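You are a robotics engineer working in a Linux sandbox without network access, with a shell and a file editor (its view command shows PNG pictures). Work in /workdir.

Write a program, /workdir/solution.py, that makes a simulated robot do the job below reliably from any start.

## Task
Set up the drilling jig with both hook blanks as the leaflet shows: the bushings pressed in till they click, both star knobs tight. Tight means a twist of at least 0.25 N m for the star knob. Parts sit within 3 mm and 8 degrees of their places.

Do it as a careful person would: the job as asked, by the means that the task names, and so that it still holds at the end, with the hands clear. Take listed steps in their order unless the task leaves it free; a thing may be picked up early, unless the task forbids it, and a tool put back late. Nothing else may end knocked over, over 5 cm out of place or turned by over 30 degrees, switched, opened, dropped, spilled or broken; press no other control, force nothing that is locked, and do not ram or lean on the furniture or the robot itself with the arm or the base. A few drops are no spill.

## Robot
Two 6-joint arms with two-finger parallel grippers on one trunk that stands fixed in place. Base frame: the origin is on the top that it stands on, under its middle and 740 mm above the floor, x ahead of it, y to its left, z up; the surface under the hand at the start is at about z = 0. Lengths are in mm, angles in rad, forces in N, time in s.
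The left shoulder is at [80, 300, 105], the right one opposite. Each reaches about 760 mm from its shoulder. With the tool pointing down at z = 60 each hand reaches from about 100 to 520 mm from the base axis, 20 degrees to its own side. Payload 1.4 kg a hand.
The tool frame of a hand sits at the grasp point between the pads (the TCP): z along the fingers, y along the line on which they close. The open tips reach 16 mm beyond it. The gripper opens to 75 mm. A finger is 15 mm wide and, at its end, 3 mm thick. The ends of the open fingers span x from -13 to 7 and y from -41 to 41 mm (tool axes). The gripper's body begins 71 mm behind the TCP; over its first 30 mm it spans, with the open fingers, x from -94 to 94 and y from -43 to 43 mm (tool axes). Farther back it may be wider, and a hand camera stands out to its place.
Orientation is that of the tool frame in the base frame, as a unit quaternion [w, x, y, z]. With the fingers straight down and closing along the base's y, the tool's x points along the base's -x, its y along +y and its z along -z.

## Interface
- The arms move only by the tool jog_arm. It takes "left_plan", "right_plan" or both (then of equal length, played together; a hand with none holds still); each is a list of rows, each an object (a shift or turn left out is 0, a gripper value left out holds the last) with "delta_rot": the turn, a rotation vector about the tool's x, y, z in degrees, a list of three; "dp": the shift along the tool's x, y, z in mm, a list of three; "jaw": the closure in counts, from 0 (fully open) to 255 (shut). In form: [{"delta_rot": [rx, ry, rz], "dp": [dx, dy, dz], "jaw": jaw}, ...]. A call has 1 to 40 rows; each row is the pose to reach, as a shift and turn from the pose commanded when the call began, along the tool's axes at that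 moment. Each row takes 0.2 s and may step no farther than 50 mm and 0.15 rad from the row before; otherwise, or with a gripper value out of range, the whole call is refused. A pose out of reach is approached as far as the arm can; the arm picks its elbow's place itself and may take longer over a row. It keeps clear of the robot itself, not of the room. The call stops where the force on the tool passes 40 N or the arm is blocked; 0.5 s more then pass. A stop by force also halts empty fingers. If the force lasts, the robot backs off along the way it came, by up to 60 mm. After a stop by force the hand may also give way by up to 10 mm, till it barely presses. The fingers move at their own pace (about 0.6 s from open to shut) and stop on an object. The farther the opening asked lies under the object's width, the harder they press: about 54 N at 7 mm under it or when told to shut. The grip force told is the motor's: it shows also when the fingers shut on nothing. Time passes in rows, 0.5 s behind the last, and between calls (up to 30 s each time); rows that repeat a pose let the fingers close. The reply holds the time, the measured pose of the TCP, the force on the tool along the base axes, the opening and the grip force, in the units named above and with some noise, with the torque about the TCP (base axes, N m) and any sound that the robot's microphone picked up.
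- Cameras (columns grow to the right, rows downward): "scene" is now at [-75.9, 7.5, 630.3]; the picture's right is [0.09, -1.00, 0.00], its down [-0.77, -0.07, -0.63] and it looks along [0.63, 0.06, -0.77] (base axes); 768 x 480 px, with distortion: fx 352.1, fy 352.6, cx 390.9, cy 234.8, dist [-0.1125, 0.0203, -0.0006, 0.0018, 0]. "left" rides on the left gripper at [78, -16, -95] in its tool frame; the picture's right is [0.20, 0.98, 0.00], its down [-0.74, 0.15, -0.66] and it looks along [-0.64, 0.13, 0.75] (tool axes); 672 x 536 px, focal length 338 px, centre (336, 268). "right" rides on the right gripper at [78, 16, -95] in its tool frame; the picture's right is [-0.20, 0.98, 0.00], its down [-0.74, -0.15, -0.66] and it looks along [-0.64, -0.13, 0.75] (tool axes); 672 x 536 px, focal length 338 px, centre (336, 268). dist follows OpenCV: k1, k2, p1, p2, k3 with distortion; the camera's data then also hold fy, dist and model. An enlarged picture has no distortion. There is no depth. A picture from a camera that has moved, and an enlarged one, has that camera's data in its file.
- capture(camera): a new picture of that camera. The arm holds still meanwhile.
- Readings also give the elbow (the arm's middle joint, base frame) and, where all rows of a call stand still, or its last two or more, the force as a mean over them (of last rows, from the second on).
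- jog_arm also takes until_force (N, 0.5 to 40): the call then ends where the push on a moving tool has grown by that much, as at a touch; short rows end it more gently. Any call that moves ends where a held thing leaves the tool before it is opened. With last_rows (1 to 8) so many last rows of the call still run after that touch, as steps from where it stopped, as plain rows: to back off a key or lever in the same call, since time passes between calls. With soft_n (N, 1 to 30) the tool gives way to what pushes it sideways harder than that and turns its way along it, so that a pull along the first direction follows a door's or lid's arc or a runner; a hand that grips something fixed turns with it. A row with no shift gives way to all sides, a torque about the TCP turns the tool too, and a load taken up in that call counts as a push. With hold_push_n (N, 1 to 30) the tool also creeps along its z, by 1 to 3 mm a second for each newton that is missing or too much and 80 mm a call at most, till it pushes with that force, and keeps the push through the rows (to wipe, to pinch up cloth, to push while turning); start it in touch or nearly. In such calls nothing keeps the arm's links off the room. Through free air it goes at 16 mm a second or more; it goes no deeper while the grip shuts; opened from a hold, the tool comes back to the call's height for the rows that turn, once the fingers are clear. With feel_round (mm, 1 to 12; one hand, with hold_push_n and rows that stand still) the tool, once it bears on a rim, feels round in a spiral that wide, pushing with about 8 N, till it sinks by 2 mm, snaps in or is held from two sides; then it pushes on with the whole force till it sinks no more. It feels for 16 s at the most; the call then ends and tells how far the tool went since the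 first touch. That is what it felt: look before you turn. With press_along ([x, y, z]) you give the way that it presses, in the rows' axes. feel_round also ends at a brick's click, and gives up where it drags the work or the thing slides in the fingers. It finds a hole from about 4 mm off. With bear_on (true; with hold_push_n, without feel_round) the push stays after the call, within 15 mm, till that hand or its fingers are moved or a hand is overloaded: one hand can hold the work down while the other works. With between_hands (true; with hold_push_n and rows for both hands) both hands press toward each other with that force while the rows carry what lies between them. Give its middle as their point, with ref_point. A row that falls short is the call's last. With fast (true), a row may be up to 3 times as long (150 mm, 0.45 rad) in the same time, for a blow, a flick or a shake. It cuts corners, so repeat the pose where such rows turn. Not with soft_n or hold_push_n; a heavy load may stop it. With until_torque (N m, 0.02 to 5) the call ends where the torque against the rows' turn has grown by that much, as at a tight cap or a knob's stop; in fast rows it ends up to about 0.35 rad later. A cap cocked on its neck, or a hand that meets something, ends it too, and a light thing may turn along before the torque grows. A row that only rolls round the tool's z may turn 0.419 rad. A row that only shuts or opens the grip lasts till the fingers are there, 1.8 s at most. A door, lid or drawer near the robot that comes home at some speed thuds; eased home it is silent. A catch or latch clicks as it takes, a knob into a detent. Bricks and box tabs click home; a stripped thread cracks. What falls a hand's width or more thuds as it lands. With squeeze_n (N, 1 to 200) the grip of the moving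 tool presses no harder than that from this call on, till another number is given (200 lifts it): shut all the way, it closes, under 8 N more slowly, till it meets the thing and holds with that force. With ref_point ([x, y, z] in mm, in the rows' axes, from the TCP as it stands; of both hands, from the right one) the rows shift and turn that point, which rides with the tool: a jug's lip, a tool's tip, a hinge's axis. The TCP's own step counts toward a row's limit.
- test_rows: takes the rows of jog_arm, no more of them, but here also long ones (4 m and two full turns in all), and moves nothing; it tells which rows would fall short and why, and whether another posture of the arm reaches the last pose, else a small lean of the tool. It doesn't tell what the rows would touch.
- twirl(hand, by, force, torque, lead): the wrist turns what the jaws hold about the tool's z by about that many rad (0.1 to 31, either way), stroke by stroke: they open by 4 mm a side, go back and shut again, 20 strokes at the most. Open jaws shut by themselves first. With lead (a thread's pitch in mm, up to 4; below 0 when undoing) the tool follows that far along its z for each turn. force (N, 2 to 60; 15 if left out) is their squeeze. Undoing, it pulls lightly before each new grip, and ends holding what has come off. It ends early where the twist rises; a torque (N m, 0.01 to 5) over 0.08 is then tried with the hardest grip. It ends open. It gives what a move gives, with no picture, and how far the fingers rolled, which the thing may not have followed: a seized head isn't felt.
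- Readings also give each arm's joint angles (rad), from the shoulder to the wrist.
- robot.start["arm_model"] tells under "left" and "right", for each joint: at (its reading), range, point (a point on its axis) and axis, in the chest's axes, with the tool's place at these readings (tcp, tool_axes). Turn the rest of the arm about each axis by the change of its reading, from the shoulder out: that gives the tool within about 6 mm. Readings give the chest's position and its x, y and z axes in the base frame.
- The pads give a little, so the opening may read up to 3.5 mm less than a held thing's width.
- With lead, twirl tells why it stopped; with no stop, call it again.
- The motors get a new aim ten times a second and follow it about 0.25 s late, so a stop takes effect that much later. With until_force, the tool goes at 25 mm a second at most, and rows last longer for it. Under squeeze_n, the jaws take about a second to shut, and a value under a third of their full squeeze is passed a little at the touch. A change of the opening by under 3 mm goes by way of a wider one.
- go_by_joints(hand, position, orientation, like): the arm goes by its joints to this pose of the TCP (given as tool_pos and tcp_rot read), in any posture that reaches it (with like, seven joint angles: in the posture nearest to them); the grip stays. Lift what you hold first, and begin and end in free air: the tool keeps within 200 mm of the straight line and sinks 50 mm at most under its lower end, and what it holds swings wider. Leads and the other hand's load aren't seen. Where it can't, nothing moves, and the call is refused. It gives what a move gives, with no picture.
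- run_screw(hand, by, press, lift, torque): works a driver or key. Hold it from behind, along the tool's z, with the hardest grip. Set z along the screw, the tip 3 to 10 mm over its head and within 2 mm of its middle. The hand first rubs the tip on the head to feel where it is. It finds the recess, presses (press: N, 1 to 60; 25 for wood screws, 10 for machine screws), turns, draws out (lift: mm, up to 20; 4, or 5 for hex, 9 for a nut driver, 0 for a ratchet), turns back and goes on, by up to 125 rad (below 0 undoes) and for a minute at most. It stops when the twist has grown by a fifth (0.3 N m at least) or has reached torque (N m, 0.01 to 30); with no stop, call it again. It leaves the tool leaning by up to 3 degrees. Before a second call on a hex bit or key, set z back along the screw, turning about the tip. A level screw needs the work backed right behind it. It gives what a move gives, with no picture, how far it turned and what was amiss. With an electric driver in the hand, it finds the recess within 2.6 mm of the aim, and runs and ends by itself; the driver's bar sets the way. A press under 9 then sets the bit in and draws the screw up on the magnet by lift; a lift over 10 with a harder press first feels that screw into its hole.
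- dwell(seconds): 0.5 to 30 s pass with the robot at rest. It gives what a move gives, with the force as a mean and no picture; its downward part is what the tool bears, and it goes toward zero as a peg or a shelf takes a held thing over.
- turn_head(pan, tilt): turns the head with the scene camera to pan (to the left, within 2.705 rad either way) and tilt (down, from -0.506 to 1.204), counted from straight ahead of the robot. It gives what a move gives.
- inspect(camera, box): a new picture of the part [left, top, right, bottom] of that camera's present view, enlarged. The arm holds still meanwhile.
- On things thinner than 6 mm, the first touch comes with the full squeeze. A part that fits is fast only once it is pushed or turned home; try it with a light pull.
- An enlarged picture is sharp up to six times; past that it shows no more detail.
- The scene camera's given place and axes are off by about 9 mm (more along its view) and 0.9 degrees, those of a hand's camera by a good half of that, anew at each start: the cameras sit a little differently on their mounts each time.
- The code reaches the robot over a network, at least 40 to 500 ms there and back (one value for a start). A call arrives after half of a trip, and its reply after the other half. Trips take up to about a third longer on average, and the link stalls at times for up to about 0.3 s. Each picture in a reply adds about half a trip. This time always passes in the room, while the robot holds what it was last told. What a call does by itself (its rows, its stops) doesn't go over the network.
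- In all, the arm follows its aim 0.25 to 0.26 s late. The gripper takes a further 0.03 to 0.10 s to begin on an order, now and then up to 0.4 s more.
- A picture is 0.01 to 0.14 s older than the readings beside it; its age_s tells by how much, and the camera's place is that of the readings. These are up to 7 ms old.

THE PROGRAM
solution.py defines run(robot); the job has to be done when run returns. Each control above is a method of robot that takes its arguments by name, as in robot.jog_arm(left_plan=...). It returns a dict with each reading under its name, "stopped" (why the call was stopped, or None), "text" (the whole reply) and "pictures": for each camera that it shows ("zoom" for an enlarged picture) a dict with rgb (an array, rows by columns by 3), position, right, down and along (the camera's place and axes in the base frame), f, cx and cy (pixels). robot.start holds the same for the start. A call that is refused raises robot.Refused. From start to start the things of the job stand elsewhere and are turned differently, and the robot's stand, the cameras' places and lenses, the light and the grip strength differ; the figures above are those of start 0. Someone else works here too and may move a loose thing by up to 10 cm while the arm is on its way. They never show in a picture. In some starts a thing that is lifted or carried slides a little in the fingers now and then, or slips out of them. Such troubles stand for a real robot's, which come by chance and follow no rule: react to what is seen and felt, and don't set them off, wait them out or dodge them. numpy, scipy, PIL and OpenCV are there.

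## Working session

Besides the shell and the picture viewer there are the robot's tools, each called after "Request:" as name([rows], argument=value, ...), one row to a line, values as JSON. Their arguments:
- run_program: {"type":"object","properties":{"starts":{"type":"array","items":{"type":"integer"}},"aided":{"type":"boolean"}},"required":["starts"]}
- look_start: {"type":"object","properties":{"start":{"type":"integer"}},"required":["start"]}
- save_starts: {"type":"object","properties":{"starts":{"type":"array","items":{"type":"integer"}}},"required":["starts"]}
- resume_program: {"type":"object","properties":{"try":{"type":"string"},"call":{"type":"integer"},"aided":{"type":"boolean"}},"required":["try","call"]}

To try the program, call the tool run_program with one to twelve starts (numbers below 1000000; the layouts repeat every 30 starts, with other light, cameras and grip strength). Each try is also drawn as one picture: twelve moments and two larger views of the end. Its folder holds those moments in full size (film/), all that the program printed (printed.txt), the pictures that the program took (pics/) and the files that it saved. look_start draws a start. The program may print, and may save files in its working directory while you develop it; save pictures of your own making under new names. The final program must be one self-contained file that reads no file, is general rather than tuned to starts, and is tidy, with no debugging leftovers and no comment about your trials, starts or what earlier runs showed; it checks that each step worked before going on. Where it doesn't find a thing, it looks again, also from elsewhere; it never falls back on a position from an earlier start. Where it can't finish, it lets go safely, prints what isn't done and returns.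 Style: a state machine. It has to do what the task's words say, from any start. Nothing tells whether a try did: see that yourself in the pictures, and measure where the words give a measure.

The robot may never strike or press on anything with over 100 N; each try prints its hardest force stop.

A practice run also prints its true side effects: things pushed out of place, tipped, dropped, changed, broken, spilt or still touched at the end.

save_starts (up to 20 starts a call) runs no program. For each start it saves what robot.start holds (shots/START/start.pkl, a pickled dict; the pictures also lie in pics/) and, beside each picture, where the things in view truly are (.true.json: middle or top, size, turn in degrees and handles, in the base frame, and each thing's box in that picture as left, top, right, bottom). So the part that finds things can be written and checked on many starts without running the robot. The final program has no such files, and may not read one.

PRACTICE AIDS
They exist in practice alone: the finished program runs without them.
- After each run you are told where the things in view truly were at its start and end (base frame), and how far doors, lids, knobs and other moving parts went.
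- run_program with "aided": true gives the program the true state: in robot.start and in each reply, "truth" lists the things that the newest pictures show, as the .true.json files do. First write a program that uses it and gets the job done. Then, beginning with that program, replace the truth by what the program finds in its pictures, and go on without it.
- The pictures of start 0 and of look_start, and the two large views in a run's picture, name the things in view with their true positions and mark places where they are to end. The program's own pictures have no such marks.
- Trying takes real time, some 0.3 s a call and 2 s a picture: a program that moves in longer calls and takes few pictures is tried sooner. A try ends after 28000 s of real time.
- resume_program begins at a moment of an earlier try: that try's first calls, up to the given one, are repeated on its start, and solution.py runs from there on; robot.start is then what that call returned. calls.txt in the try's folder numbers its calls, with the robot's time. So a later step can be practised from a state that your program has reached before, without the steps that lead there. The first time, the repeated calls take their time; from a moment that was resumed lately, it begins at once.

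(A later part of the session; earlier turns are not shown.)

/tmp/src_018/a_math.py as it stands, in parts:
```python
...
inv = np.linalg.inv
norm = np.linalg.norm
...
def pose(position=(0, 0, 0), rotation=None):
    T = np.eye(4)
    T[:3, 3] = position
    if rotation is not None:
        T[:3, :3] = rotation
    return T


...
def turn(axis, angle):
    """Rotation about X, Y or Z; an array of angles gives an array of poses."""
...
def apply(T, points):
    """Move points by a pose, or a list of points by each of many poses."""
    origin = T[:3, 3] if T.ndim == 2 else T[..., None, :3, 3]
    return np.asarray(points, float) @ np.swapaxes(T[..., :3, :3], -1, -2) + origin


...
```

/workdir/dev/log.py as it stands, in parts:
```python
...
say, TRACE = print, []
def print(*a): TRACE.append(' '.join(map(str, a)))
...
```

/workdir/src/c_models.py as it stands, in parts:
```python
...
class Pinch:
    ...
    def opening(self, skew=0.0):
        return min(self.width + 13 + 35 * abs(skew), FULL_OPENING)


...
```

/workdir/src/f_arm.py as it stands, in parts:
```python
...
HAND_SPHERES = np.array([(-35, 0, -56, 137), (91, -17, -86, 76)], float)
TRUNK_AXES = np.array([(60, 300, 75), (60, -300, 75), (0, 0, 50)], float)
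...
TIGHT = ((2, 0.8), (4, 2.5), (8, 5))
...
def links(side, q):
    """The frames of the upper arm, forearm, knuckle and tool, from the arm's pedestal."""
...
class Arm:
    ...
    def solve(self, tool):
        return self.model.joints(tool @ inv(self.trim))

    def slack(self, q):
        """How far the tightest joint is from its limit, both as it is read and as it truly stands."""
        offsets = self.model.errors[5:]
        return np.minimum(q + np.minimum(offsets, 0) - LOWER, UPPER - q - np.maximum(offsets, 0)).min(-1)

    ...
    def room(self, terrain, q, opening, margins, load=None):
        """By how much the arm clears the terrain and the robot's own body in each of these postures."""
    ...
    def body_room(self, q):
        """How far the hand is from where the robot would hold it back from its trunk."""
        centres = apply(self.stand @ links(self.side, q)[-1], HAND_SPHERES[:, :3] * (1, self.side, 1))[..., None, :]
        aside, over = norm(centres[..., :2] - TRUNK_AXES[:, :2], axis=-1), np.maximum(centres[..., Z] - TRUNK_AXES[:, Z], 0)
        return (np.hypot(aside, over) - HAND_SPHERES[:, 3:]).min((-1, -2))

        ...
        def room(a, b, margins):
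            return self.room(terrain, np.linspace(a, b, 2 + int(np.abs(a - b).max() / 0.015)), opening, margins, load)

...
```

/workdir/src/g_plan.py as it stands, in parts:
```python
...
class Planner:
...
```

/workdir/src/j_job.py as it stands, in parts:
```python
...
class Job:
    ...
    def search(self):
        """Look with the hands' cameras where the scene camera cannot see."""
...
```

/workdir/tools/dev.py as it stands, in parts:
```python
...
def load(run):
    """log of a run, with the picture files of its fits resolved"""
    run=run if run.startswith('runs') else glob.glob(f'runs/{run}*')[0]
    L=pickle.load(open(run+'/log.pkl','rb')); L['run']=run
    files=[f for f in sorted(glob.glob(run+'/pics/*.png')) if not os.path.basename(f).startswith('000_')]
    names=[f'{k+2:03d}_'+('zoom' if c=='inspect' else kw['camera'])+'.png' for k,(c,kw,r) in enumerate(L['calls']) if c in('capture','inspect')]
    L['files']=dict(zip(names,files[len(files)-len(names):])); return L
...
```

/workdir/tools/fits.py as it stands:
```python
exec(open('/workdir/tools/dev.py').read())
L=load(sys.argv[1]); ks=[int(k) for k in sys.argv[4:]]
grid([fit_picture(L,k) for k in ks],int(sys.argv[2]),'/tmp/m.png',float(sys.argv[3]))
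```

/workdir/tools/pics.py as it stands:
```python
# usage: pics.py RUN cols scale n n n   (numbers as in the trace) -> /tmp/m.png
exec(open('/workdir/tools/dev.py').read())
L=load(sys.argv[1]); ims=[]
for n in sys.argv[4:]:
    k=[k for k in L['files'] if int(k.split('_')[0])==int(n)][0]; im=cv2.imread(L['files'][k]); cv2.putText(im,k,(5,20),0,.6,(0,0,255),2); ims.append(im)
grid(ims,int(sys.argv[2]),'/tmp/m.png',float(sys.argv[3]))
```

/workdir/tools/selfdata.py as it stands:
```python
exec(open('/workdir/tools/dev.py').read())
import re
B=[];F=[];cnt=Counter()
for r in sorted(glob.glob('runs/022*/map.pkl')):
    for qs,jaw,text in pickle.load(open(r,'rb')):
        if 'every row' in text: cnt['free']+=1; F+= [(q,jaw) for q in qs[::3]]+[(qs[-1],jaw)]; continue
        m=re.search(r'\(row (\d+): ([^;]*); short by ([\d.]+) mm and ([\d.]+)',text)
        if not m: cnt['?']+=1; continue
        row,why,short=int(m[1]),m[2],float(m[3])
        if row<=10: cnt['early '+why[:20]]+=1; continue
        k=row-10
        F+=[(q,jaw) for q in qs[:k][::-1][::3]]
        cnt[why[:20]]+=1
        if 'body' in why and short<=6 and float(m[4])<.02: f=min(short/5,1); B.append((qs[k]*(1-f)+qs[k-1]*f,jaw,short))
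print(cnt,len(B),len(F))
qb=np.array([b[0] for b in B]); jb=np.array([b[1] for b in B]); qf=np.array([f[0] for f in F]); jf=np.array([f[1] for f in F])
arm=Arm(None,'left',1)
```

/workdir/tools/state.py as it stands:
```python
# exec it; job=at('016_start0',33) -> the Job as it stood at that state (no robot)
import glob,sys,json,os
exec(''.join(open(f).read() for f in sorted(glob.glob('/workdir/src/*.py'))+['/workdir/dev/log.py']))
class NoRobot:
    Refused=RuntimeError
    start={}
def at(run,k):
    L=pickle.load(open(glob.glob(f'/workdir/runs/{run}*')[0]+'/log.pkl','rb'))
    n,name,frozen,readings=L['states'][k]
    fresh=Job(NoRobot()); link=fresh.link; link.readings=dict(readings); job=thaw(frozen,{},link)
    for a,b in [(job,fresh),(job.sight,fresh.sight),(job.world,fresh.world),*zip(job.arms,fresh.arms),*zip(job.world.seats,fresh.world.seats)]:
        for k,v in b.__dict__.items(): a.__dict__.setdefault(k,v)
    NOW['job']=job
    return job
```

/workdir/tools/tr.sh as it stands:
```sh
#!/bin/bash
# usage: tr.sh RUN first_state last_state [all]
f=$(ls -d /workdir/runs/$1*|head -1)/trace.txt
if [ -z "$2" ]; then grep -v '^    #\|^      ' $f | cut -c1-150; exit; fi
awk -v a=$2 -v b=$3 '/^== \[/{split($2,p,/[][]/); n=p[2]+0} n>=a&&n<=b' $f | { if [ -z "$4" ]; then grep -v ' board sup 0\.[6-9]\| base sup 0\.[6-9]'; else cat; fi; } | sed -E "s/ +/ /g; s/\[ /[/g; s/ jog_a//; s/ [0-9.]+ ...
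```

```bash
cd /workdir && python - <<'E'
import json
t=json.load(open(f'shots/0/pics/000_scene.true.json'))['things']; print(t[2])
E
cat > /tmp/a.py <<'E'
exec(open('/workdir/tools/state.py').read())
job=at('020_start13',16)
p=job.part; post=job.world.things['post'].pose
say((inv(post)@p.pose).round(2))
pl=Planner(job.world,job.arms,p,job.seat)
K=p.kind
for skew in pl.SKEWS[:1]:
    tools=((p.pose@K.twins)[:,None]@(pl.tools@turn(Z,skew)))[0]
    for arm in job.arms:
        q=arm.solve(tools); ok=np.isfinite(pl.costs)&(-tools[:,2,2]>.5)&(np.abs(tools[:,2,1])<.55)
        for i in np.flatnonzero(ok&(arm.slack(q)>-0.1)):
            g=K.grips[i]
            if g.cost-g.pinch.cost>0: continue
            say(arm.name,g.pinch.centre,'z',(inv(post)@tools[i])[:3,2],'x',(inv(post)@tools[i])[:3,0],q[i],f'slack {arm.slack(q[i]):.2f} body {arm.body_room(q[i]):.0f} room {arm.room(pl.terrain,q[i][None],g.pinch.opening(skew),TIGHT)[0]:.0f}')
E
OMP_NUM_THREADS=1 python /tmp/a.py
```

```text
{'name': 'hook blank', 'centre': [148.0, 134.0, 16.0], 'size': [70.0, 40.0, 19.0], 'yaw': -14.0, 'tilt': 10, 'foot_top_z': [0.0, 31.0], 'box': [324, 322, 352, 366]}
[[ -0.25   0.97   0.   154.02]
 [ -0.97  -0.25  -0.   239.85]
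 [  0.    -0.     1.     9.35]
 [  0.     0.     0.     1.  ]]
left (-6, -8, 4.5) z [-0.  0. -1.] x [ 0.25  0.97 -0.  ] [ 0.94 -0.6   2.64  1.06  1.55 -0.86] slack 0.42 body -18 room -20
left (-6, -8, 4.5) z [ 0.03  0.13 -0.99] x [0.24 0.96 0.13] [ 1.07 -0.47  2.61  1.06  1.64 -0.72] slack 0.45 body -13 room -15
left (-6, -8, 4.5) z [ 0.06  0.25 -0.97] x [0.24 0.94 0.26] [ 1.17 -0.32  2.57  1.06  1.71 -0.61] slack 0.45 body -8 room -10
left (-6, -8, 4.5) z [-0.15 -0.59 -0.79] x [ 0.19  0.77 -0.61] [-0.18 -0.54  2.67  1.29  0.98 -2.07] slack -0.04 body -39 room -80
left (-6, -8, 4.5) z [-0.12 -0.48 -0.87] x [ 0.21  0.84 -0.5 ] [ 0.04 -0.68  2.68  1.23  1.05 -1.79] slack 0.24 body -36 room -88
left (-6, -8, 4.5) z [-0.09 -0.37 -0.92] x [ 0.23  0.9  -0.38] [ 0.29 -0.76  2.68  1.17  1.17 -1.5 ] slack 0.34 body -32 room -83
left (-6, -8, 4.5) z [-0.06 -0.25 -0.97] x [ 0.24  0.94 -0.26] [ 0.54 -0.76  2.67  1.12  1.31 -1.24] slack 0.38 body -28 room -78
left (-6, -8, 4.5) z [-0.03 -0.13 -0.99] x [ 0.24  0.96 -0.13] [ 0.76 -0.7   2.66  1.08  1.44 -1.03] slack 0.39 body -23 room -75
left (-6, -8, 4.5) z [-0.  0. -1.] x [-0.25 -0.97  0.  ] [ 0.1  -0.74  2.69  1.16  1.56  1.45] slack 0.34 body -40 room -74
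left (-6, -8, 4.5) z [-0.03 -0.13 -0.99] x [-0.24 -0.96  0.13] [-0.13 -0.68  2.7   1.14  1.44  1.21] slack 0.35 body -40 room -77
left (-6, -8, 4.5) z [-0.06 -0.25 -0.97] x [-0.24 -0.94  0.26] [-0.32 -0.56  2.7   1.11  1.35  1.01] slack 0.35 body -39 room -82
left (-6, -8, 4.5) z [-0.09 -0.37 -0.92] x [-0.23 -0.9   0.38] [-0.46 -0.41  2.7   1.09  1.28  0.85] slack 0.36 body -37 room -78
left (-6, -8, 4.5) z [-0.12 -0.48 -0.87] x [-0.21 -0.84  0.5 ] [-0.57 -0.24  2.68  1.07  1.22  0.71] slack 0.37 body -36 room -82
left (-6, -8, 4.5) z [-0.15 -0.59 -0.79] x [-0.19 -0.77  0.61] [-0.65 -0.06  2.66  1.06  1.18  0.6 ] slack 0.40 body -35 room -87
left (-6, -8, 4.5) z [-0.17 -0.69 -0.71] x [-0.17 -0.69  0.71] [-0.7   0.12  2.62  1.05  1.15  0.5 ] slack 0.43 body -34 room -36
left (-6, -8, 4.5) z [-0.19 -0.77 -0.61] x [-0.15 -0.59  0.79] [-0.74  0.3   2.58  1.06  1.12  0.41] slack 0.45 body -33 room -35
left (-6, -8, 4.5) z [-0.21 -0.84 -0.5 ] x [-0.12 -0.48  0.87] [-0.77  0.47  2.53  1.07  1.1   0.33] slack 0.43 body -33 room -39
left (-6, -8, 4.5) z [ 0.06  0.25 -0.97] x [-0.24 -0.94 -0.26] [ 0.6  -0.68  2.65  1.23  1.8   1.96] slack 0.10 body -39 room -66
left (-6, -8, 4.5) z [ 0.03  0.13 -0.99] x [-0.24 -0.96 -0.13] [ 0.35 -0.75  2.67  1.19  1.69  1.7 ] slack 0.31 body -40 room -69
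left (-25, -8, 4.5) z [-0.  0. -1.] x [ 0.25  0.97 -0.  ] [ 0.8  -0.66  2.66  1.1   1.56 -0.99] slack 0.39 body -28 room -74
left (-25, -8, 4.5) z [ 0.03  0.13 -0.99] x [0.24 0.96 0.13] [ 0.96 -0.54  2.64  1.08  1.65 -0.83] slack 0.41 body -24 room -26
left (-25, -8, 4.5) z [ 0.06  0.25 -0.97] x [0.24 0.94 0.26] [ 1.08 -0.4   2.62  1.07  1.73 -0.7 ] slack 0.43 body -20 room -22
left (-25, -8, 4.5) z [ 0.09  0.37 -0.92] x [0.23 0.9  0.38] [ 1.17 -0.24  2.59  1.07  1.79 -0.59] slack 0.43 body -16 room -18
left (-25, -8, 4.5) z [ 0.12  0.48 -0.87] x [0.21 0.84 0.5 ] [ 1.24 -0.08  2.55  1.08  1.83 -0.49] slack 0.43 body -12 room -14
left (-25, -8, 4.5) z [-0.12 -0.48 -0.87] x [ 0.21  0.84 -0.5 ] [-0.15 -0.6   2.66  1.28  1.09 -2.  ] slack 0.03 body -40 room -76
left (-25, -8, 4.5) z [-0.09 -0.37 -0.92] x [ 0.23  0.9  -0.38] [ 0.09 -0.71  2.67  1.22  1.18 -1.72] slack 0.28 body -38 room -73
left (-25, -8, 4.5) z [-0.06 -0.25 -0.97] x [ 0.24  0.94 -0.26] [ 0.34 -0.76  2.67  1.17  1.3  -1.45] slack 0.34 body -35 room -79
left (-25, -8, 4.5) z [-0.03 -0.13 -0.99] x [ 0.24  0.96 -0.13] [ 0.59 -0.74  2.67  1.13  1.43 -1.2 ] slack 0.38 body -32 room -76
left (-25, -8, 4.5) z [-0.  0. -1.] x [-0.25 -0.97  0.  ] [-0.1  -0.72  2.68  1.14  1.56  1.25] slack 0.36 body -38 room -74
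left (-25, -8, 4.5) z [-0.03 -0.13 -0.99] x [-0.24 -0.96  0.13] [-0.3  -0.62  2.68  1.12  1.46  1.05] slack 0.37 body -35 room -74
left (-25, -8, 4.5) z [-0.06 -0.25 -0.97] x [-0.24 -0.94  0.26] [-0.46 -0.49  2.67  1.1   1.37  0.88] slack 0.38 body -33 room -75
left (-25, -8, 4.5) z [-0.09 -0.37 -0.92] x [-0.23 -0.9   0.38] [-0.57 -0.33  2.65  1.08  1.31  0.74] slack 0.40 body -30 room -78
left (-25, -8, 4.5) z [-0.12 -0.48 -0.87] x [-0.21 -0.84  0.5 ] [-0.66 -0.16  2.63  1.07  1.26  0.63] slack 0.42 body -28 room -30
left (-25, -8, 4.5) z [-0.15 -0.59 -0.79] x [-0.19 -0.77  0.61] [-0.72  0.01  2.6   1.07  1.22  0.53] slack 0.43 body -26 room -28
left (-25, -8, 4.5) z [-0.17 -0.69 -0.71] x [-0.17 -0.69  0.71] [-0.77  0.18  2.56  1.08  1.19  0.45] slack 0.43 body -24 room -26
left (-25, -8, 4.5) z [-0.19 -0.77 -0.61] x [-0.15 -0.59  0.79] [-0.8   0.35  2.51  1.1   1.17  0.37] slack 0.41 body -23 room -25
left (-25, -8, 4.5) z [-0.21 -0.84 -0.5 ] x [-0.12 -0.48  0.87] [-0.82  0.51  2.46  1.12  1.14  0.3 ] slack 0.38 body -24 room -30
left (-25, -8, 4.5) z [ 0.09  0.37 -0.92] x [-0.23 -0.9  -0.38] [ 0.65 -0.64  2.64  1.26  1.92  2.02] slack 0.03 body -40 room -64
left (-25, -8, 4.5) z [ 0.06  0.25 -0.97] x [-0.24 -0.94 -0.26] [ 0.41 -0.73  2.66  1.22  1.82  1.76] slack 0.29 body -40 room -72
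left (-25, -8, 4.5) z [ 0.03  0.13 -0.99] x [-0.24 -0.96 -0.13] [ 0.15 -0.76  2.68  1.18  1.69  1.5 ] slack 0.33 body -39 room -72
left (25, 0, 4.5) z [-0.  0. -1.] x [ 0.25  0.97 -0.  ] [ 1.07 -0.46  2.57  0.99  1.55 -0.73] slack 0.48 body 8 room -2
left (25, 0, 4.5) z [ 0.03  0.13 -0.99] x [0.24 0.96 0.13] [ 1.16 -0.32  2.52  1.    1.63 -0.63] slack 0.50 body 14 room -2
left (25, 0, 4.5) z [ 0.06  0.25 -0.97] x [0.24 0.94 0.26] [ 1.24 -0.18  2.47  1.03  1.7  -0.54] slack 0.48 body 19 room -3
left (25, 0, 4.5) z [ 0.09  0.37 -0.92] x [0.23 0.9  0.38] [ 1.29 -0.04  2.42  1.06  1.75 -0.47] slack 0.44 body 24 room -3
left (25, 0, 4.5) z [ 0.12  0.48 -0.87] x [0.21 0.84 0.5 ] [ 1.34  0.1   2.36  1.1   1.79 -0.41] slack 0.40 body 30 room -3
left (25, 0, 4.5) z [ 0.15  0.59 -0.79] x [0.19 0.77 0.61] [ 1.37  0.24  2.31  1.15  1.82 -0.35] slack 0.35 body 33 room -3
left (25, 0, 4.5) z [ 0.17  0.69 -0.71] x [0.17 0.69 0.71] [ 1.4   0.38  2.25  1.21  1.85 -0.29] slack 0.30 body 36 room -4
left (25, 0, 4.5) z [ 0.19  0.77 -0.61] x [0.15 0.59 0.79] [ 1.42  0.51  2.19  1.26  1.88 -0.24] slack 0.24 body 37 room -15
left (25, 0, 4.5) z [ 0.21  0.84 -0.5 ] x [0.12 0.48 0.87] [ 1.43  0.64  2.13  1.32  1.9  -0.19] slack 0.18 body 38 room -30
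left (25, 0, 4.5) z [-0.17 -0.69 -0.71] x [ 0.17  0.69 -0.71] [-0.07 -0.5   2.7   1.22  0.83 -1.98] slack 0.05 body -26 room -28
left (25, 0, 4.5) z [-0.15 -0.59 -0.79] x [ 0.19  0.77 -0.61] [ 0.14 -0.65  2.7   1.14  0.91 -1.68] slack 0.34 body -21 room -23
left (25, 0, 4.5) z [-0.12 -0.48 -0.87] x [ 0.21  0.84 -0.5 ] [ 0.36 -0.72  2.69  1.08  1.04 -1.41] slack 0.36 body -16 room -18
left (25, 0, 4.5) z [-0.09 -0.37 -0.92] x [ 0.23  0.9  -0.38] [ 0.58 -0.73  2.67  1.03  1.19 -1.18] slack 0.38 body -10 room -12
left (25, 0, 4.5) z [-0.06 -0.25 -0.97] x [ 0.24  0.94 -0.26] [ 0.78 -0.67  2.65  1.    1.33 -1.  ] slack 0.41 body -4 room -6
left (25, 0, 4.5) z [-0.03 -0.13 -0.99] x [ 0.24  0.96 -0.13] [ 0.94 -0.58  2.61  0.98  1.45 -0.85] slack 0.44 body 2 room -3
left (25, 0, 4.5) z [-0.  0. -1.] x [-0.25 -0.97  0.  ] [ 0.42 -0.7   2.67  1.13  1.56  1.77] slack 0.29 body -29 room -31
left (25, 0, 4.5) z [-0.03 -0.13 -0.99] x [-0.24 -0.96  0.13] [ 0.19 -0.69  2.7   1.1   1.43  1.54] slack 0.35 body -31 room -33
left (25, 0, 4.5) z [-0.06 -0.25 -0.97] x [-0.24 -0.94  0.26] [-0.02 -0.63  2.72  1.08  1.31  1.32] slack 0.33 body -32 room -34
left (25, 0, 4.5) z [-0.09 -0.37 -0.92] x [-0.23 -0.9   0.38] [-0.2  -0.51  2.74  1.06  1.21  1.12] slack 0.31 body -33 room -35
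left (25, 0, 4.5) z [-0.12 -0.48 -0.87] x [-0.21 -0.84  0.5 ] [-0.34 -0.35  2.74  1.03  1.14  0.94] slack 0.31 body -34 room -36
left (25, 0, 4.5) z [-0.15 -0.59 -0.79] x [-0.19 -0.77  0.61] [-0.44 -0.17  2.73  1.01  1.08  0.79] slack 0.32 body -34 room -36
left (25, 0, 4.5) z [-0.17 -0.69 -0.71] x [-0.17 -0.69  0.71] [-0.52  0.03  2.71  0.98  1.04  0.66] slack 0.34 body -34 room -36
left (25, 0, 4.5) z [-0.19 -0.77 -0.61] x [-0.15 -0.59  0.79] [-0.58  0.22  2.67  0.98  1.    0.54] slack 0.38 body -35 room -37
left (25, 0, 4.5) z [-0.21 -0.84 -0.5 ] x [-0.12 -0.48  0.87] [-0.61  0.42  2.63  0.98  0.97  0.44] slack 0.42 body -35 room -41
left (25, 0, 4.5) z [ 0.03  0.13 -0.99] x [-0.24 -0.96 -0.13] [ 0.64 -0.64  2.64  1.16  1.68  1.99] slack 0.07 body -26 room -28
left (0, -4.5, 0) z [ 0.25 -0.06 -0.97] x [ 0.94 -0.24  0.26] [ 1.66 -1.13  2.84  1.34  1.82 -1.7 ] slack 0.17 body -76 room -126
left (0, -4.5, 0) z [ 0.37 -0.09 -0.92] x [ 0.9  -0.23  0.38] [ 2.19 -1.01  2.88  1.36  1.93 -1.15] slack 0.15 body -82 room -134
left (0, -4.5, 0) z [ 0.48 -0.12 -0.87] x [ 0.84 -0.21  0.5 ] [ 2.54 -0.77  2.92  1.3   1.95 -0.76] slack 0.13 body -88 room -148
left (0, -4.5, 0) z [ 0.59 -0.15 -0.79] x [ 0.77 -0.19  0.61] [ 2.73 -0.49  2.94  1.18  1.95 -0.52] slack 0.11 body -91 room -155
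left (0, -4.5, 0) z [ 0.69 -0.17 -0.71] x [ 0.69 -0.17  0.71] [ 2.85 -0.19  2.93  1.05  1.94 -0.38] slack 0.12 body -93 room -169
left (0, -4.5, 0) z [ 0.77 -0.19 -0.61] x [ 0.59 -0.15  0.79] [ 2.91  0.1   2.91  0.94  1.94 -0.28] slack 0.11 body -94 room -184
left (0, -4.5, 0) z [ 0.84 -0.21 -0.5 ] x [ 0.48 -0.12  0.87] [ 2.95  0.37  2.86  0.86  1.95 -0.2 ] slack 0.07 body -95 room -200
left (0, -4.5, 0) z [-0.  0. -1.] x [-0.97  0.25  0.  ] [ 0.5  -0.45  2.59  0.96  1.56  0.28] slack 0.46 body -10 room -60
left (0, -4.5, 0) z [-0.13  0.03 -0.99] x [-0.96  0.24  0.13] [ 0.47 -0.28  2.53  0.99  1.53  0.24] slack 0.52 body -3 room -50
left (0, -4.5, 0) z [-0.25  0.06 -0.97] x [-0.94  0.24  0.26] [ 0.45 -0.12  2.46  1.03  1.51  0.21] slack 0.48 body 7 room -39
left (0, -4.5, 0) z [-0.37  0.09 -0.92] x [-0.9   0.23  0.38] [0.43 0.03 2.39 1.07 1.49 0.19] slack 0.43 body 18 room 0
left (0, -4.5, 0) z [-0.48  0.12 -0.87] x [-0.84  0.21  0.5 ] [0.41 0.18 2.32 1.13 1.48 0.16] slack 0.38 body 29 room -3
left (0, -4.5, 0) z [-0.59  0.15 -0.79] x [-0.77  0.19  0.61] [0.4  0.32 2.26 1.18 1.47 0.14] slack 0.32 body 35 room -6
left (0, -4.5, 0) z [-0.69  0.17 -0.71] x [-0.69  0.17  0.71] [0.4  0.46 2.19 1.24 1.46 0.12] slack 0.26 body 38 room -15
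left (0, -4.5, 0) z [-0.77  0.19 -0.61] x [-0.59  0.15  0.79] [0.39 0.59 2.12 1.31 1.45 0.11] slack 0.20 body 40 room -30
left (0, -4.5, 0) z [-0.84  0.21 -0.5 ] x [-0.48  0.12  0.87] [0.39 0.72 2.06 1.37 1.44 0.09] slack 0.13 body 40 room -46
left (0, -4.5, 0) z [ 0.69 -0.17 -0.71] x [-0.69  0.17 -0.71] [ 1.79 -1.14  2.85  1.34  2.34  1.55] slack 0.17 body -53 room -156
left (0, -4.5, 0) z [ 0.59 -0.15 -0.79] x [-0.77  0.19 -0.61] [ 1.27 -1.26  2.83  1.15  2.1   0.94] slack 0.22 body -42 room -138
left (0, -4.5, 0) z [ 0.48 -0.12 -0.87] x [-0.84  0.21 -0.5 ] [ 0.93 -1.16  2.8   1.04  1.87  0.64] slack 0.25 body -32 room -120
left (0, -4.5, 0) z [ 0.37 -0.09 -0.92] x [-0.9   0.23 -0.38] [ 0.74 -0.99  2.76  0.98  1.74  0.49] slack 0.29 body -23 room -103
left (0, -4.5, 0) z [ 0.25 -0.06 -0.97] x [-0.94  0.24 -0.26] [ 0.62 -0.81  2.71  0.96  1.65  0.39] slack 0.34 body -14 room -87
left (0, -4.5, 0) z [ 0.13 -0.03 -0.99] x [-0.96  0.24 -0.13] [ 0.55 -0.63  2.66  0.95  1.6   0.33] slack 0.39 body -14 room -73
right (-6, -8, 4.5) z [ 0.21  0.84 -0.5 ] x [-0.12 -0.48 -0.87] [ 1.41  0.55  1.91 -0.33  1.63  0.08] slack 1.14 body -6 room -21
right (-6, -8, 4.5) z [ 0.19  0.77 -0.61] x [-0.15 -0.59 -0.79] [ 1.41  0.57  1.76 -0.06  1.62  0.09] slack 1.26 body -10 room -12
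right (-6, -8, 4.5) z [ 0.17  0.69 -0.71] x [-0.17 -0.69 -0.71] [1.4  0.62 1.58 0.2  1.61 0.09] slack 1.07 body -14 room -16
right (-6, -8, 4.5) z [ 0.15  0.59 -0.79] x [-0.19 -0.77 -0.61] [1.4  0.71 1.36 0.46 1.6  0.09] slack 0.86 body -18 room -35
right (-6, -8, 4.5) z [ 0.12  0.48 -0.87] x [-0.21 -0.84 -0.5 ] [1.4  0.84 1.08 0.74 1.59 0.1 ] slack 0.58 body -21 room -51
right (-6, -8, 4.5) z [ 0.09  0.37 -0.92] x [-0.23 -0.9  -0.38] [1.39 1.04 0.66 1.08 1.58 0.1 ] slack 0.16 body -24 room -54
right (-25, -8, 4.5) z [ 0.21  0.84 -0.5 ] x [-0.12 -0.48 -0.87] [ 1.41  0.61  1.81 -0.28  1.63  0.08] slack 1.21 body -16 room -22
right (-25, -8, 4.5) z [ 0.19  0.77 -0.61] x [-0.15 -0.59 -0.79] [ 1.4   0.63  1.65 -0.02  1.62  0.08] slack 1.15 body -19 room -21
right (-25, -8, 4.5) z [ 0.17  0.69 -0.71] x [-0.17 -0.69 -0.71] [1.4  0.69 1.46 0.24 1.61 0.09] slack 0.96 body -22 room -33
right (-25, -8, 4.5) z [ 0.15  0.59 -0.79] x [-0.19 -0.77 -0.61] [1.4  0.79 1.22 0.52 1.6  0.09] slack 0.71 body -24 room -50
right (-25, -8, 4.5) z [ 0.12  0.48 -0.87] x [-0.21 -0.84 -0.5 ] [1.39 0.94 0.89 0.82 1.59 0.09] slack 0.39 body -26 room -64
right (25, 0, 4.5) z [ 0.21  0.84 -0.5 ] x [-0.12 -0.48 -0.87] [ 1.4   0.45  2.07 -0.39  1.62  0.07] slack 0.99 body 19 room -22
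right (25, 0, 4.5) z [ 0.19  0.77 -0.61] x [-0.15 -0.59 -0.79] [ 1.4   0.47  1.92 -0.13  1.61  0.08] slack 1.13 body 14 room -5
right (25, 0, 4.5) z [ 0.17  0.69 -0.71] x [-0.17 -0.69 -0.71] [1.39 0.51 1.75 0.13 1.61 0.08] slack 1.25 body 9 room -5
right (25, 0, 4.5) z [ 0.15  0.59 -0.79] x [-0.19 -0.77 -0.61] [1.39 0.59 1.56 0.38 1.6  0.08] slack 1.06 body 4 room -5
right (25, 0, 4.5) z [ 0.12  0.48 -0.87] x [-0.21 -0.84 -0.5 ] [1.39 0.69 1.33 0.63 1.59 0.09] slack 0.83 body -1 room -4
right (25, 0, 4.5) z [ 0.09  0.37 -0.92] x [-0.23 -0.9  -0.38] [1.38 0.84 1.05 0.9  1.58 0.09] slack 0.55 body -6 room -8
right (25, 0, 4.5) z [ 0.06  0.25 -0.97] x [-0.24 -0.94 -0.26] [1.38 1.07 0.6  1.25 1.57 0.09] slack 0.10 body -10 room -12
```

```bash
cd /workdir && cat > /tmp/a.py <<'E'
exec(open('/workdir/tools/selfdata.py').read())
c=Counter()
for r in sorted(glob.glob('runs/022*/map.pkl')):
    for qs,jaw,text in pickle.load(open(r,'rb')):
        m=re.search(r'\(row (\d+): ([^;]*); short by ([\d.]+) mm and ([\d.]+) rad;? ?(.{0,22})',text)
        room=arm.body_room(qs[-1]); b='>45' if room>45 else '20-45' if room>20 else '0-20' if room>0 else '<0'
        if not m: c['free',b,'']+=1; continue
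        c['early' if int(m[1])<=10 else 'late',b,m[5]]+=1
for k in sorted(c): print(k,c[k])
# how well can a smooth function of q explain the labels
from scipy.spatial import cKDTree
T=arm.stand@links(1,qb)[-1]; rb=arm.body_room(qb)
def which(q):
    cen=apply(arm.stand@links(1,q)[-1],HAND_SPHERES[:,:3])[...,None,:]
    a,o=norm(cen[...,:2]-TRUNK_AXES[:,:2],axis=-1),np.maximum(cen[...,2]-TRUNK_AXES[:,2],0)
    return (np.hypot(a,o)-HAND_SPHERES[:,3:]).reshape(len(q),-1).argmin(1)
w=which(qb)
for k in range(6): 
    if (w==k).any(): print(k,(w==k).sum(),np.percentile(rb[w==k],[5,25,50,75,95]))
print(np.percentile(qb,[0,5,50,95,100],axis=0))
E
OMP_NUM_THREADS=1 python /tmp/a.py
```

```text
Counter({'free': 1739, 'the arm would meet t': 805, 'early the arm would meet t': 566, 'early joint 4 at its end (': 309, 'early joint 6 at its end (': 5}) 627 16161
('early', '0-20', 'another posture of the') 115
('early', '0-20', 'no clear posture reach') 115
('early', '20-45', 'another posture of the') 199
('early', '20-45', 'no clear posture reach') 31
('early', '<0', 'another posture of the') 51
('early', '<0', 'no clear posture reach') 217
('early', '>45', 'another posture of the') 145
('early', '>45', 'no clear posture reach') 7
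('free', '0-20', '') 371
('free', '20-45', '') 659
('free', '<0', '') 118
('free', '>45', '') 591
('late', '0-20', 'another posture of the') 9
('late', '0-20', 'no clear posture reach') 242
('late', '20-45', 'another posture of the') 1
('late', '20-45', 'no clear posture reach') 47
('late', '<0', 'another posture of the') 6
('late', '<0', 'no clear posture reach') 498
('late', '>45', 'no clear posture reach') 2
0 388 [-5.56  6.69 13.9  22.37 35.  ]
2 62 [-15.4   -2.88  12.    22.79  55.79]
3 172 [-1.48  6.6  12.33 18.83 27.54]
5 5 [-14.77  11.25  16.75  18.74  19.38]
[[-2.43 -1.39  1.23  0.31  0.68 -1.93]
 [-1.55 -0.93  2.18  0.75  1.02 -1.3 ]
 [ 1.01 -0.41  2.37  1.22  1.53 -0.01]
 [ 2.43  0.14  2.7   1.47  2.11  1.41]
 [ 2.87  0.68  2.99  1.51  2.86  2.03]]
```

```bash
cd /workdir && tools/tr.sh 020_start14 | sed -n 14,32p | cut -c1-130; tools/tr.sh 020_start14 1 1 | cut -c1-200;  python - <<'E'
import json
for s in range(20):
    t=json.load(open(f'shots/{s}/pics/000_scene.true.json'))['things']
    out=[]
    for x in t:
        if any(k in x['name'] for k in ('blank','knob','bushing')):
            c=x['centre']; d=min(((c[0]-60)**2+(abs(c[1])-300)**2)**.5,(c[0]**2+c[1]**2)**.5)
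            if d<165: out.append((x['name'],c[:2],round(d)))
    print(s,out)
E
```

```text
   misfit [0.9 0.4]
== [8] call 44 t104 CHOOSE nest plate 
== [9] call 44 t104 APPROACH left blank left lean -0 skew 0 pinch (-6, -8, 4.5) 1 final False
== [10] call 48 t117 GRASP left blank left lean -0 skew 0 pinch (-6, -8, 4.5) 1 final False
== [11] call 54 t124 CARRY left blank 
== [12] call 56 t128 SET_DOWN left blank 
== [13] call 62 t134 CHOOSE left blank 
== [14] call 62 t134 APPROACH left blank right lean 1 skew 0 pinch (-6, -8, 4.5) 1 final True
== [15] call 66 t147 APPROACH left blank left lean -38 skew 0 pinch (25, 0, 4.5) 1 final False
== [16] call 71 t168 GRASP left blank left lean -38 skew 0 pinch (25, 0, 4.5) 1 final False
grasp: the left arm fell short
== [17] call 72 t171 RECOVER left blank 
== [18] call 74 t174 SURVEY left blank 
== [19] call 81 t184 CHOOSE left blank 
== [20] call 81 t184 APPROACH left blank left lean -38 skew 0 pinch (25, 0, 4.5) 1 final False
== [21] call 85 t211 GRASP left blank left lean -38 skew 0 pinch (25, 0, 4.5) 1 final False
grasp: the left arm fell short
== [22] call 86 t214 RECOVER left blank 
== [23] call 88 t217 SURVEY left blank 
== [1] call 16 t42 SURVEY 
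 find0 018 nest plate 0.8s | 0.83 [1.9 200.5 22.9] t0 y-0
 find1 019 nest plate 0.9s | 0.84 [1.9 200.5 23. ] t0 y-0
 find2 020 nest plate
 find3 018 hook blank 0.7s | 0.99 [-122.5 62. 20.3] t0 y92 | 0.88 [-26.3 333.6 20.3] t0 y-172
 find4 019 hook blank 0.8s | 0.98 [-123.3 61.8 22.7] t6 y91 | 0.35 [-68.8 -173. 37.4] t83 y-177
 find5 020 hook blank 0.7s | 0.46 [-105.3 62.7 20.4] t180 y91 | 0.34 [-68.3 -171.6 40.4] t82 y-176
 find6 018 guide bar
 find7 019 guide bar 1.0s | 0.94 [0.5 -180.1 24.1] t0 y-0
 find8 020 guide bar 0.9s | 0.97 [0.6 -180.1 24. ] t0 y-0
 find9 018 drill bushing 0.3s | 0.91 [111.7 -22. 20. ] t0 y0
 find10 019 drill bushing 0.4s | 0.92 [111.6 -22.2 20.1] t0 y3
 find11 020 drill bushing 0.7s | 0.91 [111.7 -22.1 20. ] t0 y3 | 0.90 [21. -332.4 20. ] t0 y4
 find12 018 star knob
 find13 019 star knob 2.8s | 0.48 [-9.8 -282.2 23.6] t0 y29
 find14 020 star knob 1.6s | 0.90 [-9.8 -283.2 23.5] t0 y34
0 [('star knob', [158.0, -303.0], 98)]
1 [('drill bushing', [215.0, -322.0], 157)]
2 [('hook blank', [217.0, 269.0], 160), ('drill bushing', [164.0, -232.0], 124)]
3 [('hook blank', [156.0, 192.0], 144), ('drill bushing', [143.0, -244.0], 100)]
4 []
5 [('hook blank', [208.0, 246.0], 158)]
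6 [('drill bushing', [158.0, -225.0], 123)]
7 []
8 [('drill bushing', [200.0, -232.0], 156)]
9 []
10 []
11 []
12 []
13 [('hook blank', [154.0, 240.0], 112), ('star knob', [188.0, -329.0], 131)]
14 [('hook blank', [134.0, -41.0], 140)]
15 [('star knob', [177.0, -367.0], 135)]
16 []
17 [('star knob', [204.0, -282.0], 145)]
18 [('star knob', [160.0, -315.0], 101)]
19 [('hook blank', [187.0, 361.0], 141)]
```

```bash
cd /workdir && tools/tr.sh 020_start14 10 15; OMP_NUM_THREADS=1 python tools/pics.py 020_start14 3 0.6 55 58 59 66 67 70
```

```text
== [10] call 48 t117 GRASP left blank left lean -0 skew 0 pinch (-6, -8, 4.5) 1 final False
 #49 t120.1 l n2 tool [-26.14 342.33 58.38] F [1.1, 0.4, 1.8] Tz -0.01 w 37.0 0.1 
 fit233 051 hook blank 1 sup 0.82 n228 [0.15 0.32 -0.6 ] [-0.36 -0.21 0.16]
 #51 t122.1 l n3 {until_force: 14} tool [-24.74 342.89 36.51] F [0.5, 0.4, 1.3] Tz 0.04 w 37.0 0.1 
 #52 t123.2 l n1 tool [-25.23 342.89 36.2 ] F [-0.9, 0.3, 1.2] Tz 0.03 w 23.1 53.9 
 #53 t124.3 l n2 tool [-24.54 342.46 56.2 ] F [-0.8, 0.6, -1.2] Tz 0.01 w 23.1 53.7 
 fit234 055 hook blank 1 sup 0.78 n146 [-0.36 0.4 0.01] [1.1 -0.33 -0.07]
== [11] call 54 t124 CARRY left blank 
 #55 t127.2 l n8 tool [-193.55 228.99 51.9 ] F [-0.8, 2.1, -0.8] Tz -0.03 w 23.1 54.2 
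 #56 t128.3 l n2 tool [-194.6 227.91 41.18] F [0.4, 0.8, 1.2] Tz -0.06 w 23.1 54.1 
== [12] call 56 t128 SET_DOWN left blank 
 fit236 059 hook blank 1 sup 0.79 n150 [0.17 -0.1 -0.83] [-0.76 -0.55 0.1 ]
 fit237 059 hook blank 1 sup 0.77 n149 [0.01 -0.01 -0.02] [-0.03 0.01 0.01]
 #59 t131.0 l n4 {until_force: 8} tool [-194.78 228.46 26.67] F [-0.6, 1.5, 0.5] Tz 0.02 w 23.1 53.9 stopped in row 4 (left hand): the force on the tool changed by as much as was asked
 #60 t132.1 l n1 tool [-194.95 228.39 26.74] F [0.8, -0.8, 1.4] Tz -0.01 w 37.0 0.1 
 #61 t133.4 l n3 tool [-194.84 228.44 47.3 ] F [0.4, -0.2, -1.5] Tz 0.06 w 37.0 0.0 
 #62 t134.3 l n1 tool [-194.82 227.92 67.15] F [-0.5, 0.0, -1.9] Tz 0.0 w 37.0 0.1 
== [13] call 62 t134 CHOOSE left blank 
== [14] call 62 t134 APPROACH left blank right lean 1 skew 0 pinch (-6, -8, 4.5) 1 final True
 #63 t140.5 l n26 tool [34.34 397.24 705.27] F [-0.2, 1.4, 2.2] Tz -0.04 w 75.0 0.2 
 #64 t146.7 r n27 tool [-193.44 229.37 86.61] F [0.2, 2.4, 1.5] Tz 0.0 w 37.0 0.1 
 find18 066 hook blank 0.7s | 0.87 [-189.9 272.9 9.4] t0 y-177
 find19 067 hook blank 0.6s | 0.86 [-185.1 296.4 9.8] t0 y-176
== [15] call 66 t147 APPROACH left blank left lean -38 skew 0 pinch (25, 0, 4.5) 1 final False
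 #67 t157.3 r n27 tool [30.38 -188.54 706.52] F [-0.7, 0.9, 0.9] Tz 0.05 w 75.0 0.1 
 #68 t166.2 l n40 tool [-186.56 252.33 136.35] F [1.0, 0.8, -0.8] Tz -0.02 w 52.9 0.0 
 #69 t168.1 l n6 tool [-218.34 297.21 81.88] F [-0.9, 0.6, 1.5] Tz 0.01 w 52.9 0.1 
 find20 071 hook blank 0.5s | 0.98 [-184.5 295.3 9.7] t0 y-175
 find21 072 hook blank 0.5s | 0.93 [-184.6 295.6 9.8] t0 y-175Traceback (most recent call last):
  File "/workdir/tools/pics.py", line 5, in <module>
    k=[k for k in L['files'] if int(k.split('_')[0])==int(n)][0]; im=cv2.imread(L['files'][k]); cv2.putText(im,k,(5,20),0,.6,(0,0,255),2); ims.append(im)
      ~~~~~~~~~~~~~~~~~~~~~~~~~~~~~~~~~~~~~~~~~~~~~~~~~~~~~~~^^^
IndexError: list index out of range
```

View /tmp/m.png

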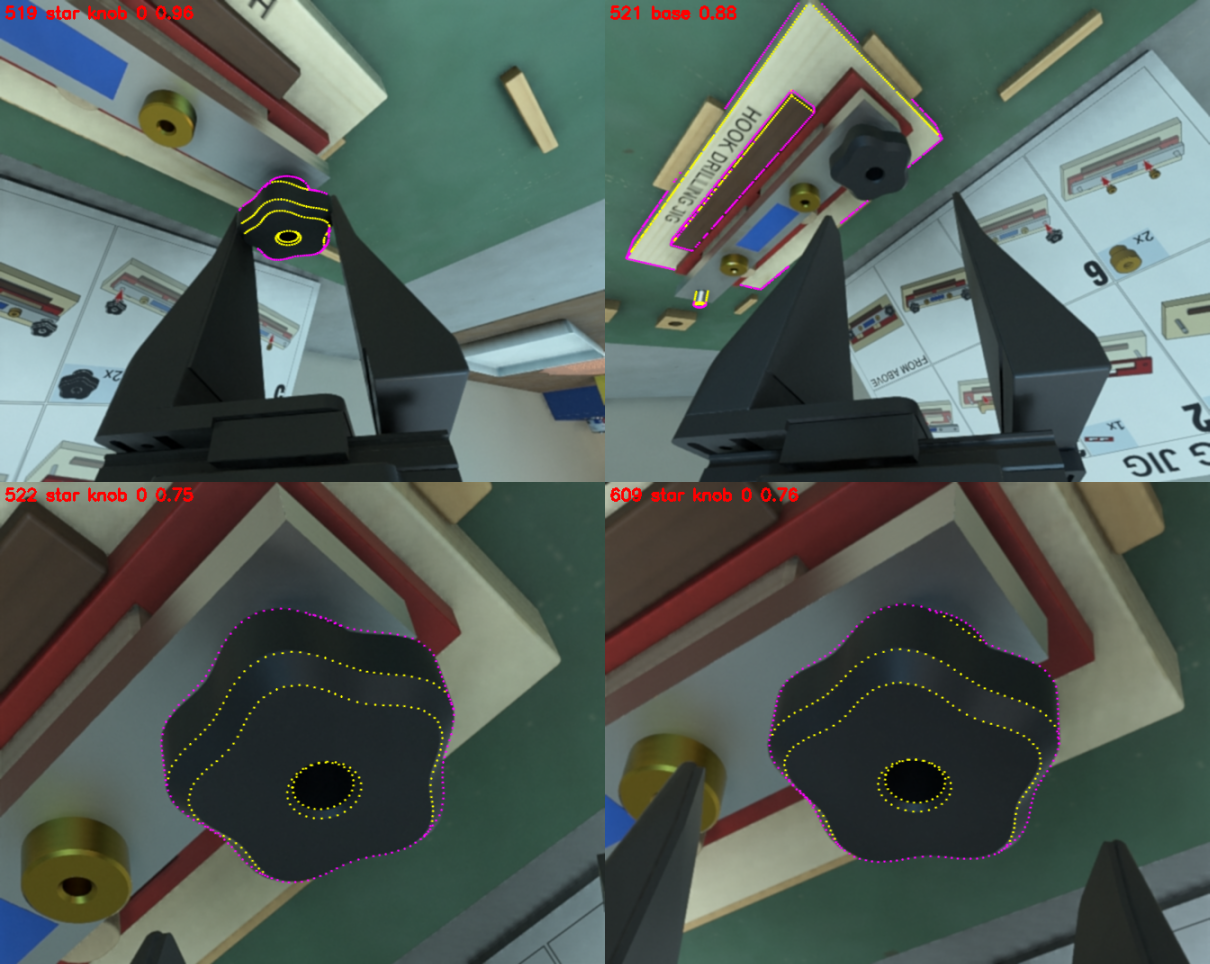

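```bash
cd /workdir && tools/tr.sh 020_start7 3 14 | cut -c1-190
```

```text
== [3] call 19 t44 APPROACH nest plate left lean 15 skew 0 pinch (-2, 0, 0) 1 final True
 #20 t72.5 l n21 tool [0.23 199.28 91.55] F [1.4, -0.1, 0.6] Tz -0.04 w 65.0 0.0 
 find15 022 nest plate 1.7s | 0.35 [-0. 200.2 23. ] t0 y0
== [4] call 21 t72 GRASP nest plate left lean 15 skew 0 pinch (-2, 0, 0) 1 final True
 #22 t76.2 l n2 tool [-7.6 202.75 54.24] F [0.4, 1.0, 0.8] Tz -0.01 w 65.0 0.1 
 fit283 024 nest plate 0 sup 0.93 n310 [-0.07 -0.62 -0.22] [-0.14 -0.22 -0.11]
 #24 t77.8 l n1 tool [-6.79 200.67 53.47] F [2.7, -0.7, 1.1] Tz -0.01 w 65.0 0.1 
 #25 t79.3 l n2 {until_force: 14} tool [-6.88 199.37 38.46] F [0.7, -0.5, 2.2] Tz -0.06 w 65.0 0.1 
 #26 t81.0 l n1 tool [-5.86 199.68 37.97] F [-2.1, 2.1, -0.4] Tz -0.02 w 50.8 57.9 
 #27 t82.2 l n2 tool [-5.48 198.89 51.67] F [-0.1, 0.0, -2.1] Tz -0.02 w 50.8 58.7 
 fit284 029 nest plate 0 sup 0.97 n300 [-0.78 0.23 -0.13] [0.31 0.07 -0.28]
 fit285 029 nest plate 0 sup 0.96 n302 [-0. 0. -0.] [0. 0. -0.]
== [5] call 28 t82 CARRY nest plate 
 #29 t87.1 l n16 tool [18.02 8.18 105.86] F [-4.0, 5.3, -3.6] Tz -0.03 w 43.2 0.0 
 #30 t88.2 l n2 tool [16.64 7.99 102.92] F [2.4, -3.2, 1.2] Tz -0.01 w 0.0 34.1 stopped in row 2 (left hand): the held thing left the tool
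carry: the left arm was stopped: stopped in row 2 (left hand): the held thing left the tool
== [6] call 30 t88 RECOVER nest plate 
 #31 t89.8 l n1 tool [16.54 7.89 102.52] F [0.6, 0.3, 0.1] Tz 0.0 w 30.0 0.1 
 #32 t91.5 l n4 tool [16.78 8.41 127.97] F [-1.4, 3.0, -2.3] Tz -0.04 w 30.0 0.0 
== [7] call 32 t92 SURVEY nest plate 
 #33 t96.5 l n20 tool [-35.57 391.5 712.9 ] F [-0.4, -1.1, -2.1] Tz 0.0 w 74.6 0.1 
 find16 035 nest plate 0.5s | 0.34 [75.9 -6.3 33. ] t0 y90
 find17 036 nest plate 0.7s | 0.72 [88.2 -8.5 25.9] t22 y91
 find18 037 nest plate 0.6s | 0.68 [87.4 -8.3 26.9] t22 y91
 find19 035 hook blank 0.5s | 0.94 [42.1 368.1 9.5] t0 y145 | 0.92 [133.6 301.5 20.3] t0 y-103
 find20 036 hook blank 0.6s | 0.95 [133.4 301.1 20.4] t0 y-103 | 0.37 [-75.5 -173.8 36.7] t83 y-175
 find21 037 hook blank 0.3s | 0.35 [-74.3 -174.5 35.4] t83 y-176
 find22 035 guide bar
 find23 036 guide bar 0.8s | 0.93 [0.4 -180.5 24. ] t0 y0
 find24 037 guide bar 0.8s | 0.93 [0.4 -180.6 24. ] t0 y0
 find25 035 drill bushing 0.2s | 0.75 [162.1 65.8 10.6] t166 y165
 find26 036 drill bushing 0.3s | 0.69 [156.1 66.2 9.8] t11 y1
 find27 037 drill bushing 0.3s | 0.79 [162.2 65.7 10.7] t166 y165
 find28 035 star knob
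 find29 036 star knob 5.6s | 0.86 [-120.4 -87.6 23.4] t0 y-16 | 0.86 [-27.6 -276.4 23.4] t0 y11
 find30 037 star knob 4.0s | 0.85 [-27.8 -276.6 23.6] t0 y11 | 0.84 [-120.4 -87.6 23.5] t0 y-16 | 0.16 [-58.8 -79.3 37.8] t58 y40
== [8] call 36 t96 CHOOSE nest plate 
== [9] call 36 t96 APPROACH nest plate right lean -23 skew 0 pinch (-2, 0, 0) 1 final False
 #37 t122.5 r n26 tool [114.58 -22.92 128.05] F [-0.9, 0.1, 1.6] Tz 0.02 w 65.0 0.0 
 #38 t123.7 r n2 tool [94.66 -17. 101.5 ] F [1.9, 0.8, 0.1] Tz 0.05 w 65.0 0.0 
 find31 040 nest plate 2.1s | 0.56 [91.2 -8.1 33.1] t22 y91
== [10] call 39 t124 GRASP nest plate right lean -23 skew 0 pinch (-2, 0, 0) 1 final False
 #40 t127.8 r n2 tool [107.4 -13.8 73.62] F [-4.9, -1.3, -0.4] Tz 0.02 w 65.0 0.0 
 fit544 042 nest plate 0 sup 0.67 n377 [-3.3 -1.47 -8.24] [-0.12 -0.61 -0.12]
 #42 t129.4 r n1 tool [102.09 -16.76 61.29] F [3.5, -0.1, -0.5] Tz 0.02 w 65.0 0.0 
 #43 t131.3 r n4 {until_force: 14} tool [94.62 -16.7 40.13] F [3.9, -0.5, 4.5] Tz -0.04 w 65.0 0.0 the right forearm leant on something, up to 6 N
 #44 t132.3 r n1 tool [93.36 -15.4 39.22] F [-3.6, -0.9, 4.2] Tz -0.03 w 65.0 0.1 the right forearm leant on something, up to 4 N
 #45 t134.0 r n1 tool [93.57 -15.83 38.61] F [4.6, -1.9, 7.3] Tz 0.14 w 51.2 58.1 the right forearm leant on something, up to 5 N
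 #46 t135.4 r n3 tool [102.32 -15.46 59.66] F [-3.5, 0.1, -1.5] Tz -0.07 w 51.2 57.3 
 fit545 048 nest plate 0 sup 0.75 n382 [-0.31 -0.13 0.96] [-0.74 -0.01 -0.19]
 fit546 048 nest plate 0 sup 0.75 n382 [0. -0. 0.] [-0.03 0. -0.01]
== [11] call 47 t135 CARRY nest plate 
 #48 t141.9 r n24 tool [-163.8 156.49 106.7 ] F [-1.7, -4.7, -1.7] Tz 0.0 w 51.2 57.5 
 #49 t143.8 r n5 tool [-199.29 163.64 41.35] F [-0.4, 3.3, 1.3] Tz 0.01 w 51.2 58.2 
 #50 t144.9 r n2 tool [-200.58 165.77 34.41] F [-0.4, -1.9, 2.1] Tz 0.0 w 51.2 57.6 
== [12] call 50 t145 SET_DOWN nest plate 
 fit548 053 nest plate 0 sup 0.65 n366 [0.42 0.12 -0.84] [1.55 7.44 0.55]
 fit549 053 nest plate 0 sup 0.66 n366 [0.01 0. -0.01] [0.03 0.01 0.01]
 #53 t147.2 r n1 {until_force: 8} tool [-197.29 166.65 33.23] F [0.8, 0.2, 1.8] Tz 0.04 w 51.2 58.1 
 #54 t148.4 r n1 tool [-196.18 171.7 30.52] F [-0.5, -2.8, 0.0] Tz 0.01 w 65.0 0.0 
 #55 t149.8 r n3 tool [-197.34 173.55 58.11] F [0.9, 0.4, -0.9] Tz 0.02 w 65.0 0.0 
 #56 t151.0 r n2 tool [-196.6 173.58 78.86] F [-0.1, -0.2, 0.4] Tz 0.02 w 65.0 0.1 
== [13] call 56 t151 CHOOSE nest plate 
== [14] call 56 t151 APPROACH nest plate right lean 7 skew 0 pinch (-2, 0, 0) 1 final True
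 #57 t152.2 r n1 tool [-196.56 164.74 96.94] F [0.1, 3.0, 0.2] Tz -0.05 w 65.0 0.0 
 find32 059 nest plate 1.4s | 0.36 [-195.7 165.8 4. ] t0 y-90
```

```bash
cd /workdir && OMP_NUM_THREADS=1 python tools/fits.py 020_start7 2 0.8 283 544 545 549; grep -h "leant\|blocked" runs/02*/trace.txt | cut -c1-20,100-330 | head -20; grep -c "leant" runs/01[5-9]*/trace.txt runs/020*/trace.txt | grep -v ':0'
```

```text
    #2 t10.3 jog_a rd in row 21 (right hand): the arm was blocked; the commanded pose is now the measured one stops so far: 1 | stopped in row 21 (right hand): the arm was blocked; the commanded pose is now the measured one
orient: the right ared pose is now the measured one
    #428 t891.7 jog_ stopped in row 22 (right hand): the arm was blocked; the commanded pose is now the measured one stops so far: 2 | stopped in row 22 (right hand): the arm was blocked; the commanded pose is now the measured one
tighten: the right aded pose is now the measured one
    #429 t893.2 jog_stopped in row 1 (right hand): the arm was blocked; the commanded pose is now the measured one stops so far: 3 | stopped in row 1 (right hand): the arm was blocked; the commanded pose is now the measured one
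    #465 t967.1 jog_stopped in row 2 (right hand): the arm was blocked; the commanded pose is now the measured one stops so far: 4 | stopped in row 2 (right hand): the arm was blocked; the commanded pose is now the measured one
    #43 t131.3 jog_a04 w 65.0 0.0  the right forearm leant on something, up to 6 N
    #44 t132.3 jog_a right forearm leant on something, up to 4 N
    #45 t134.0 jog_aright forearm leant on something, up to 5 N
runs/020_start7/trace.txt:3
```

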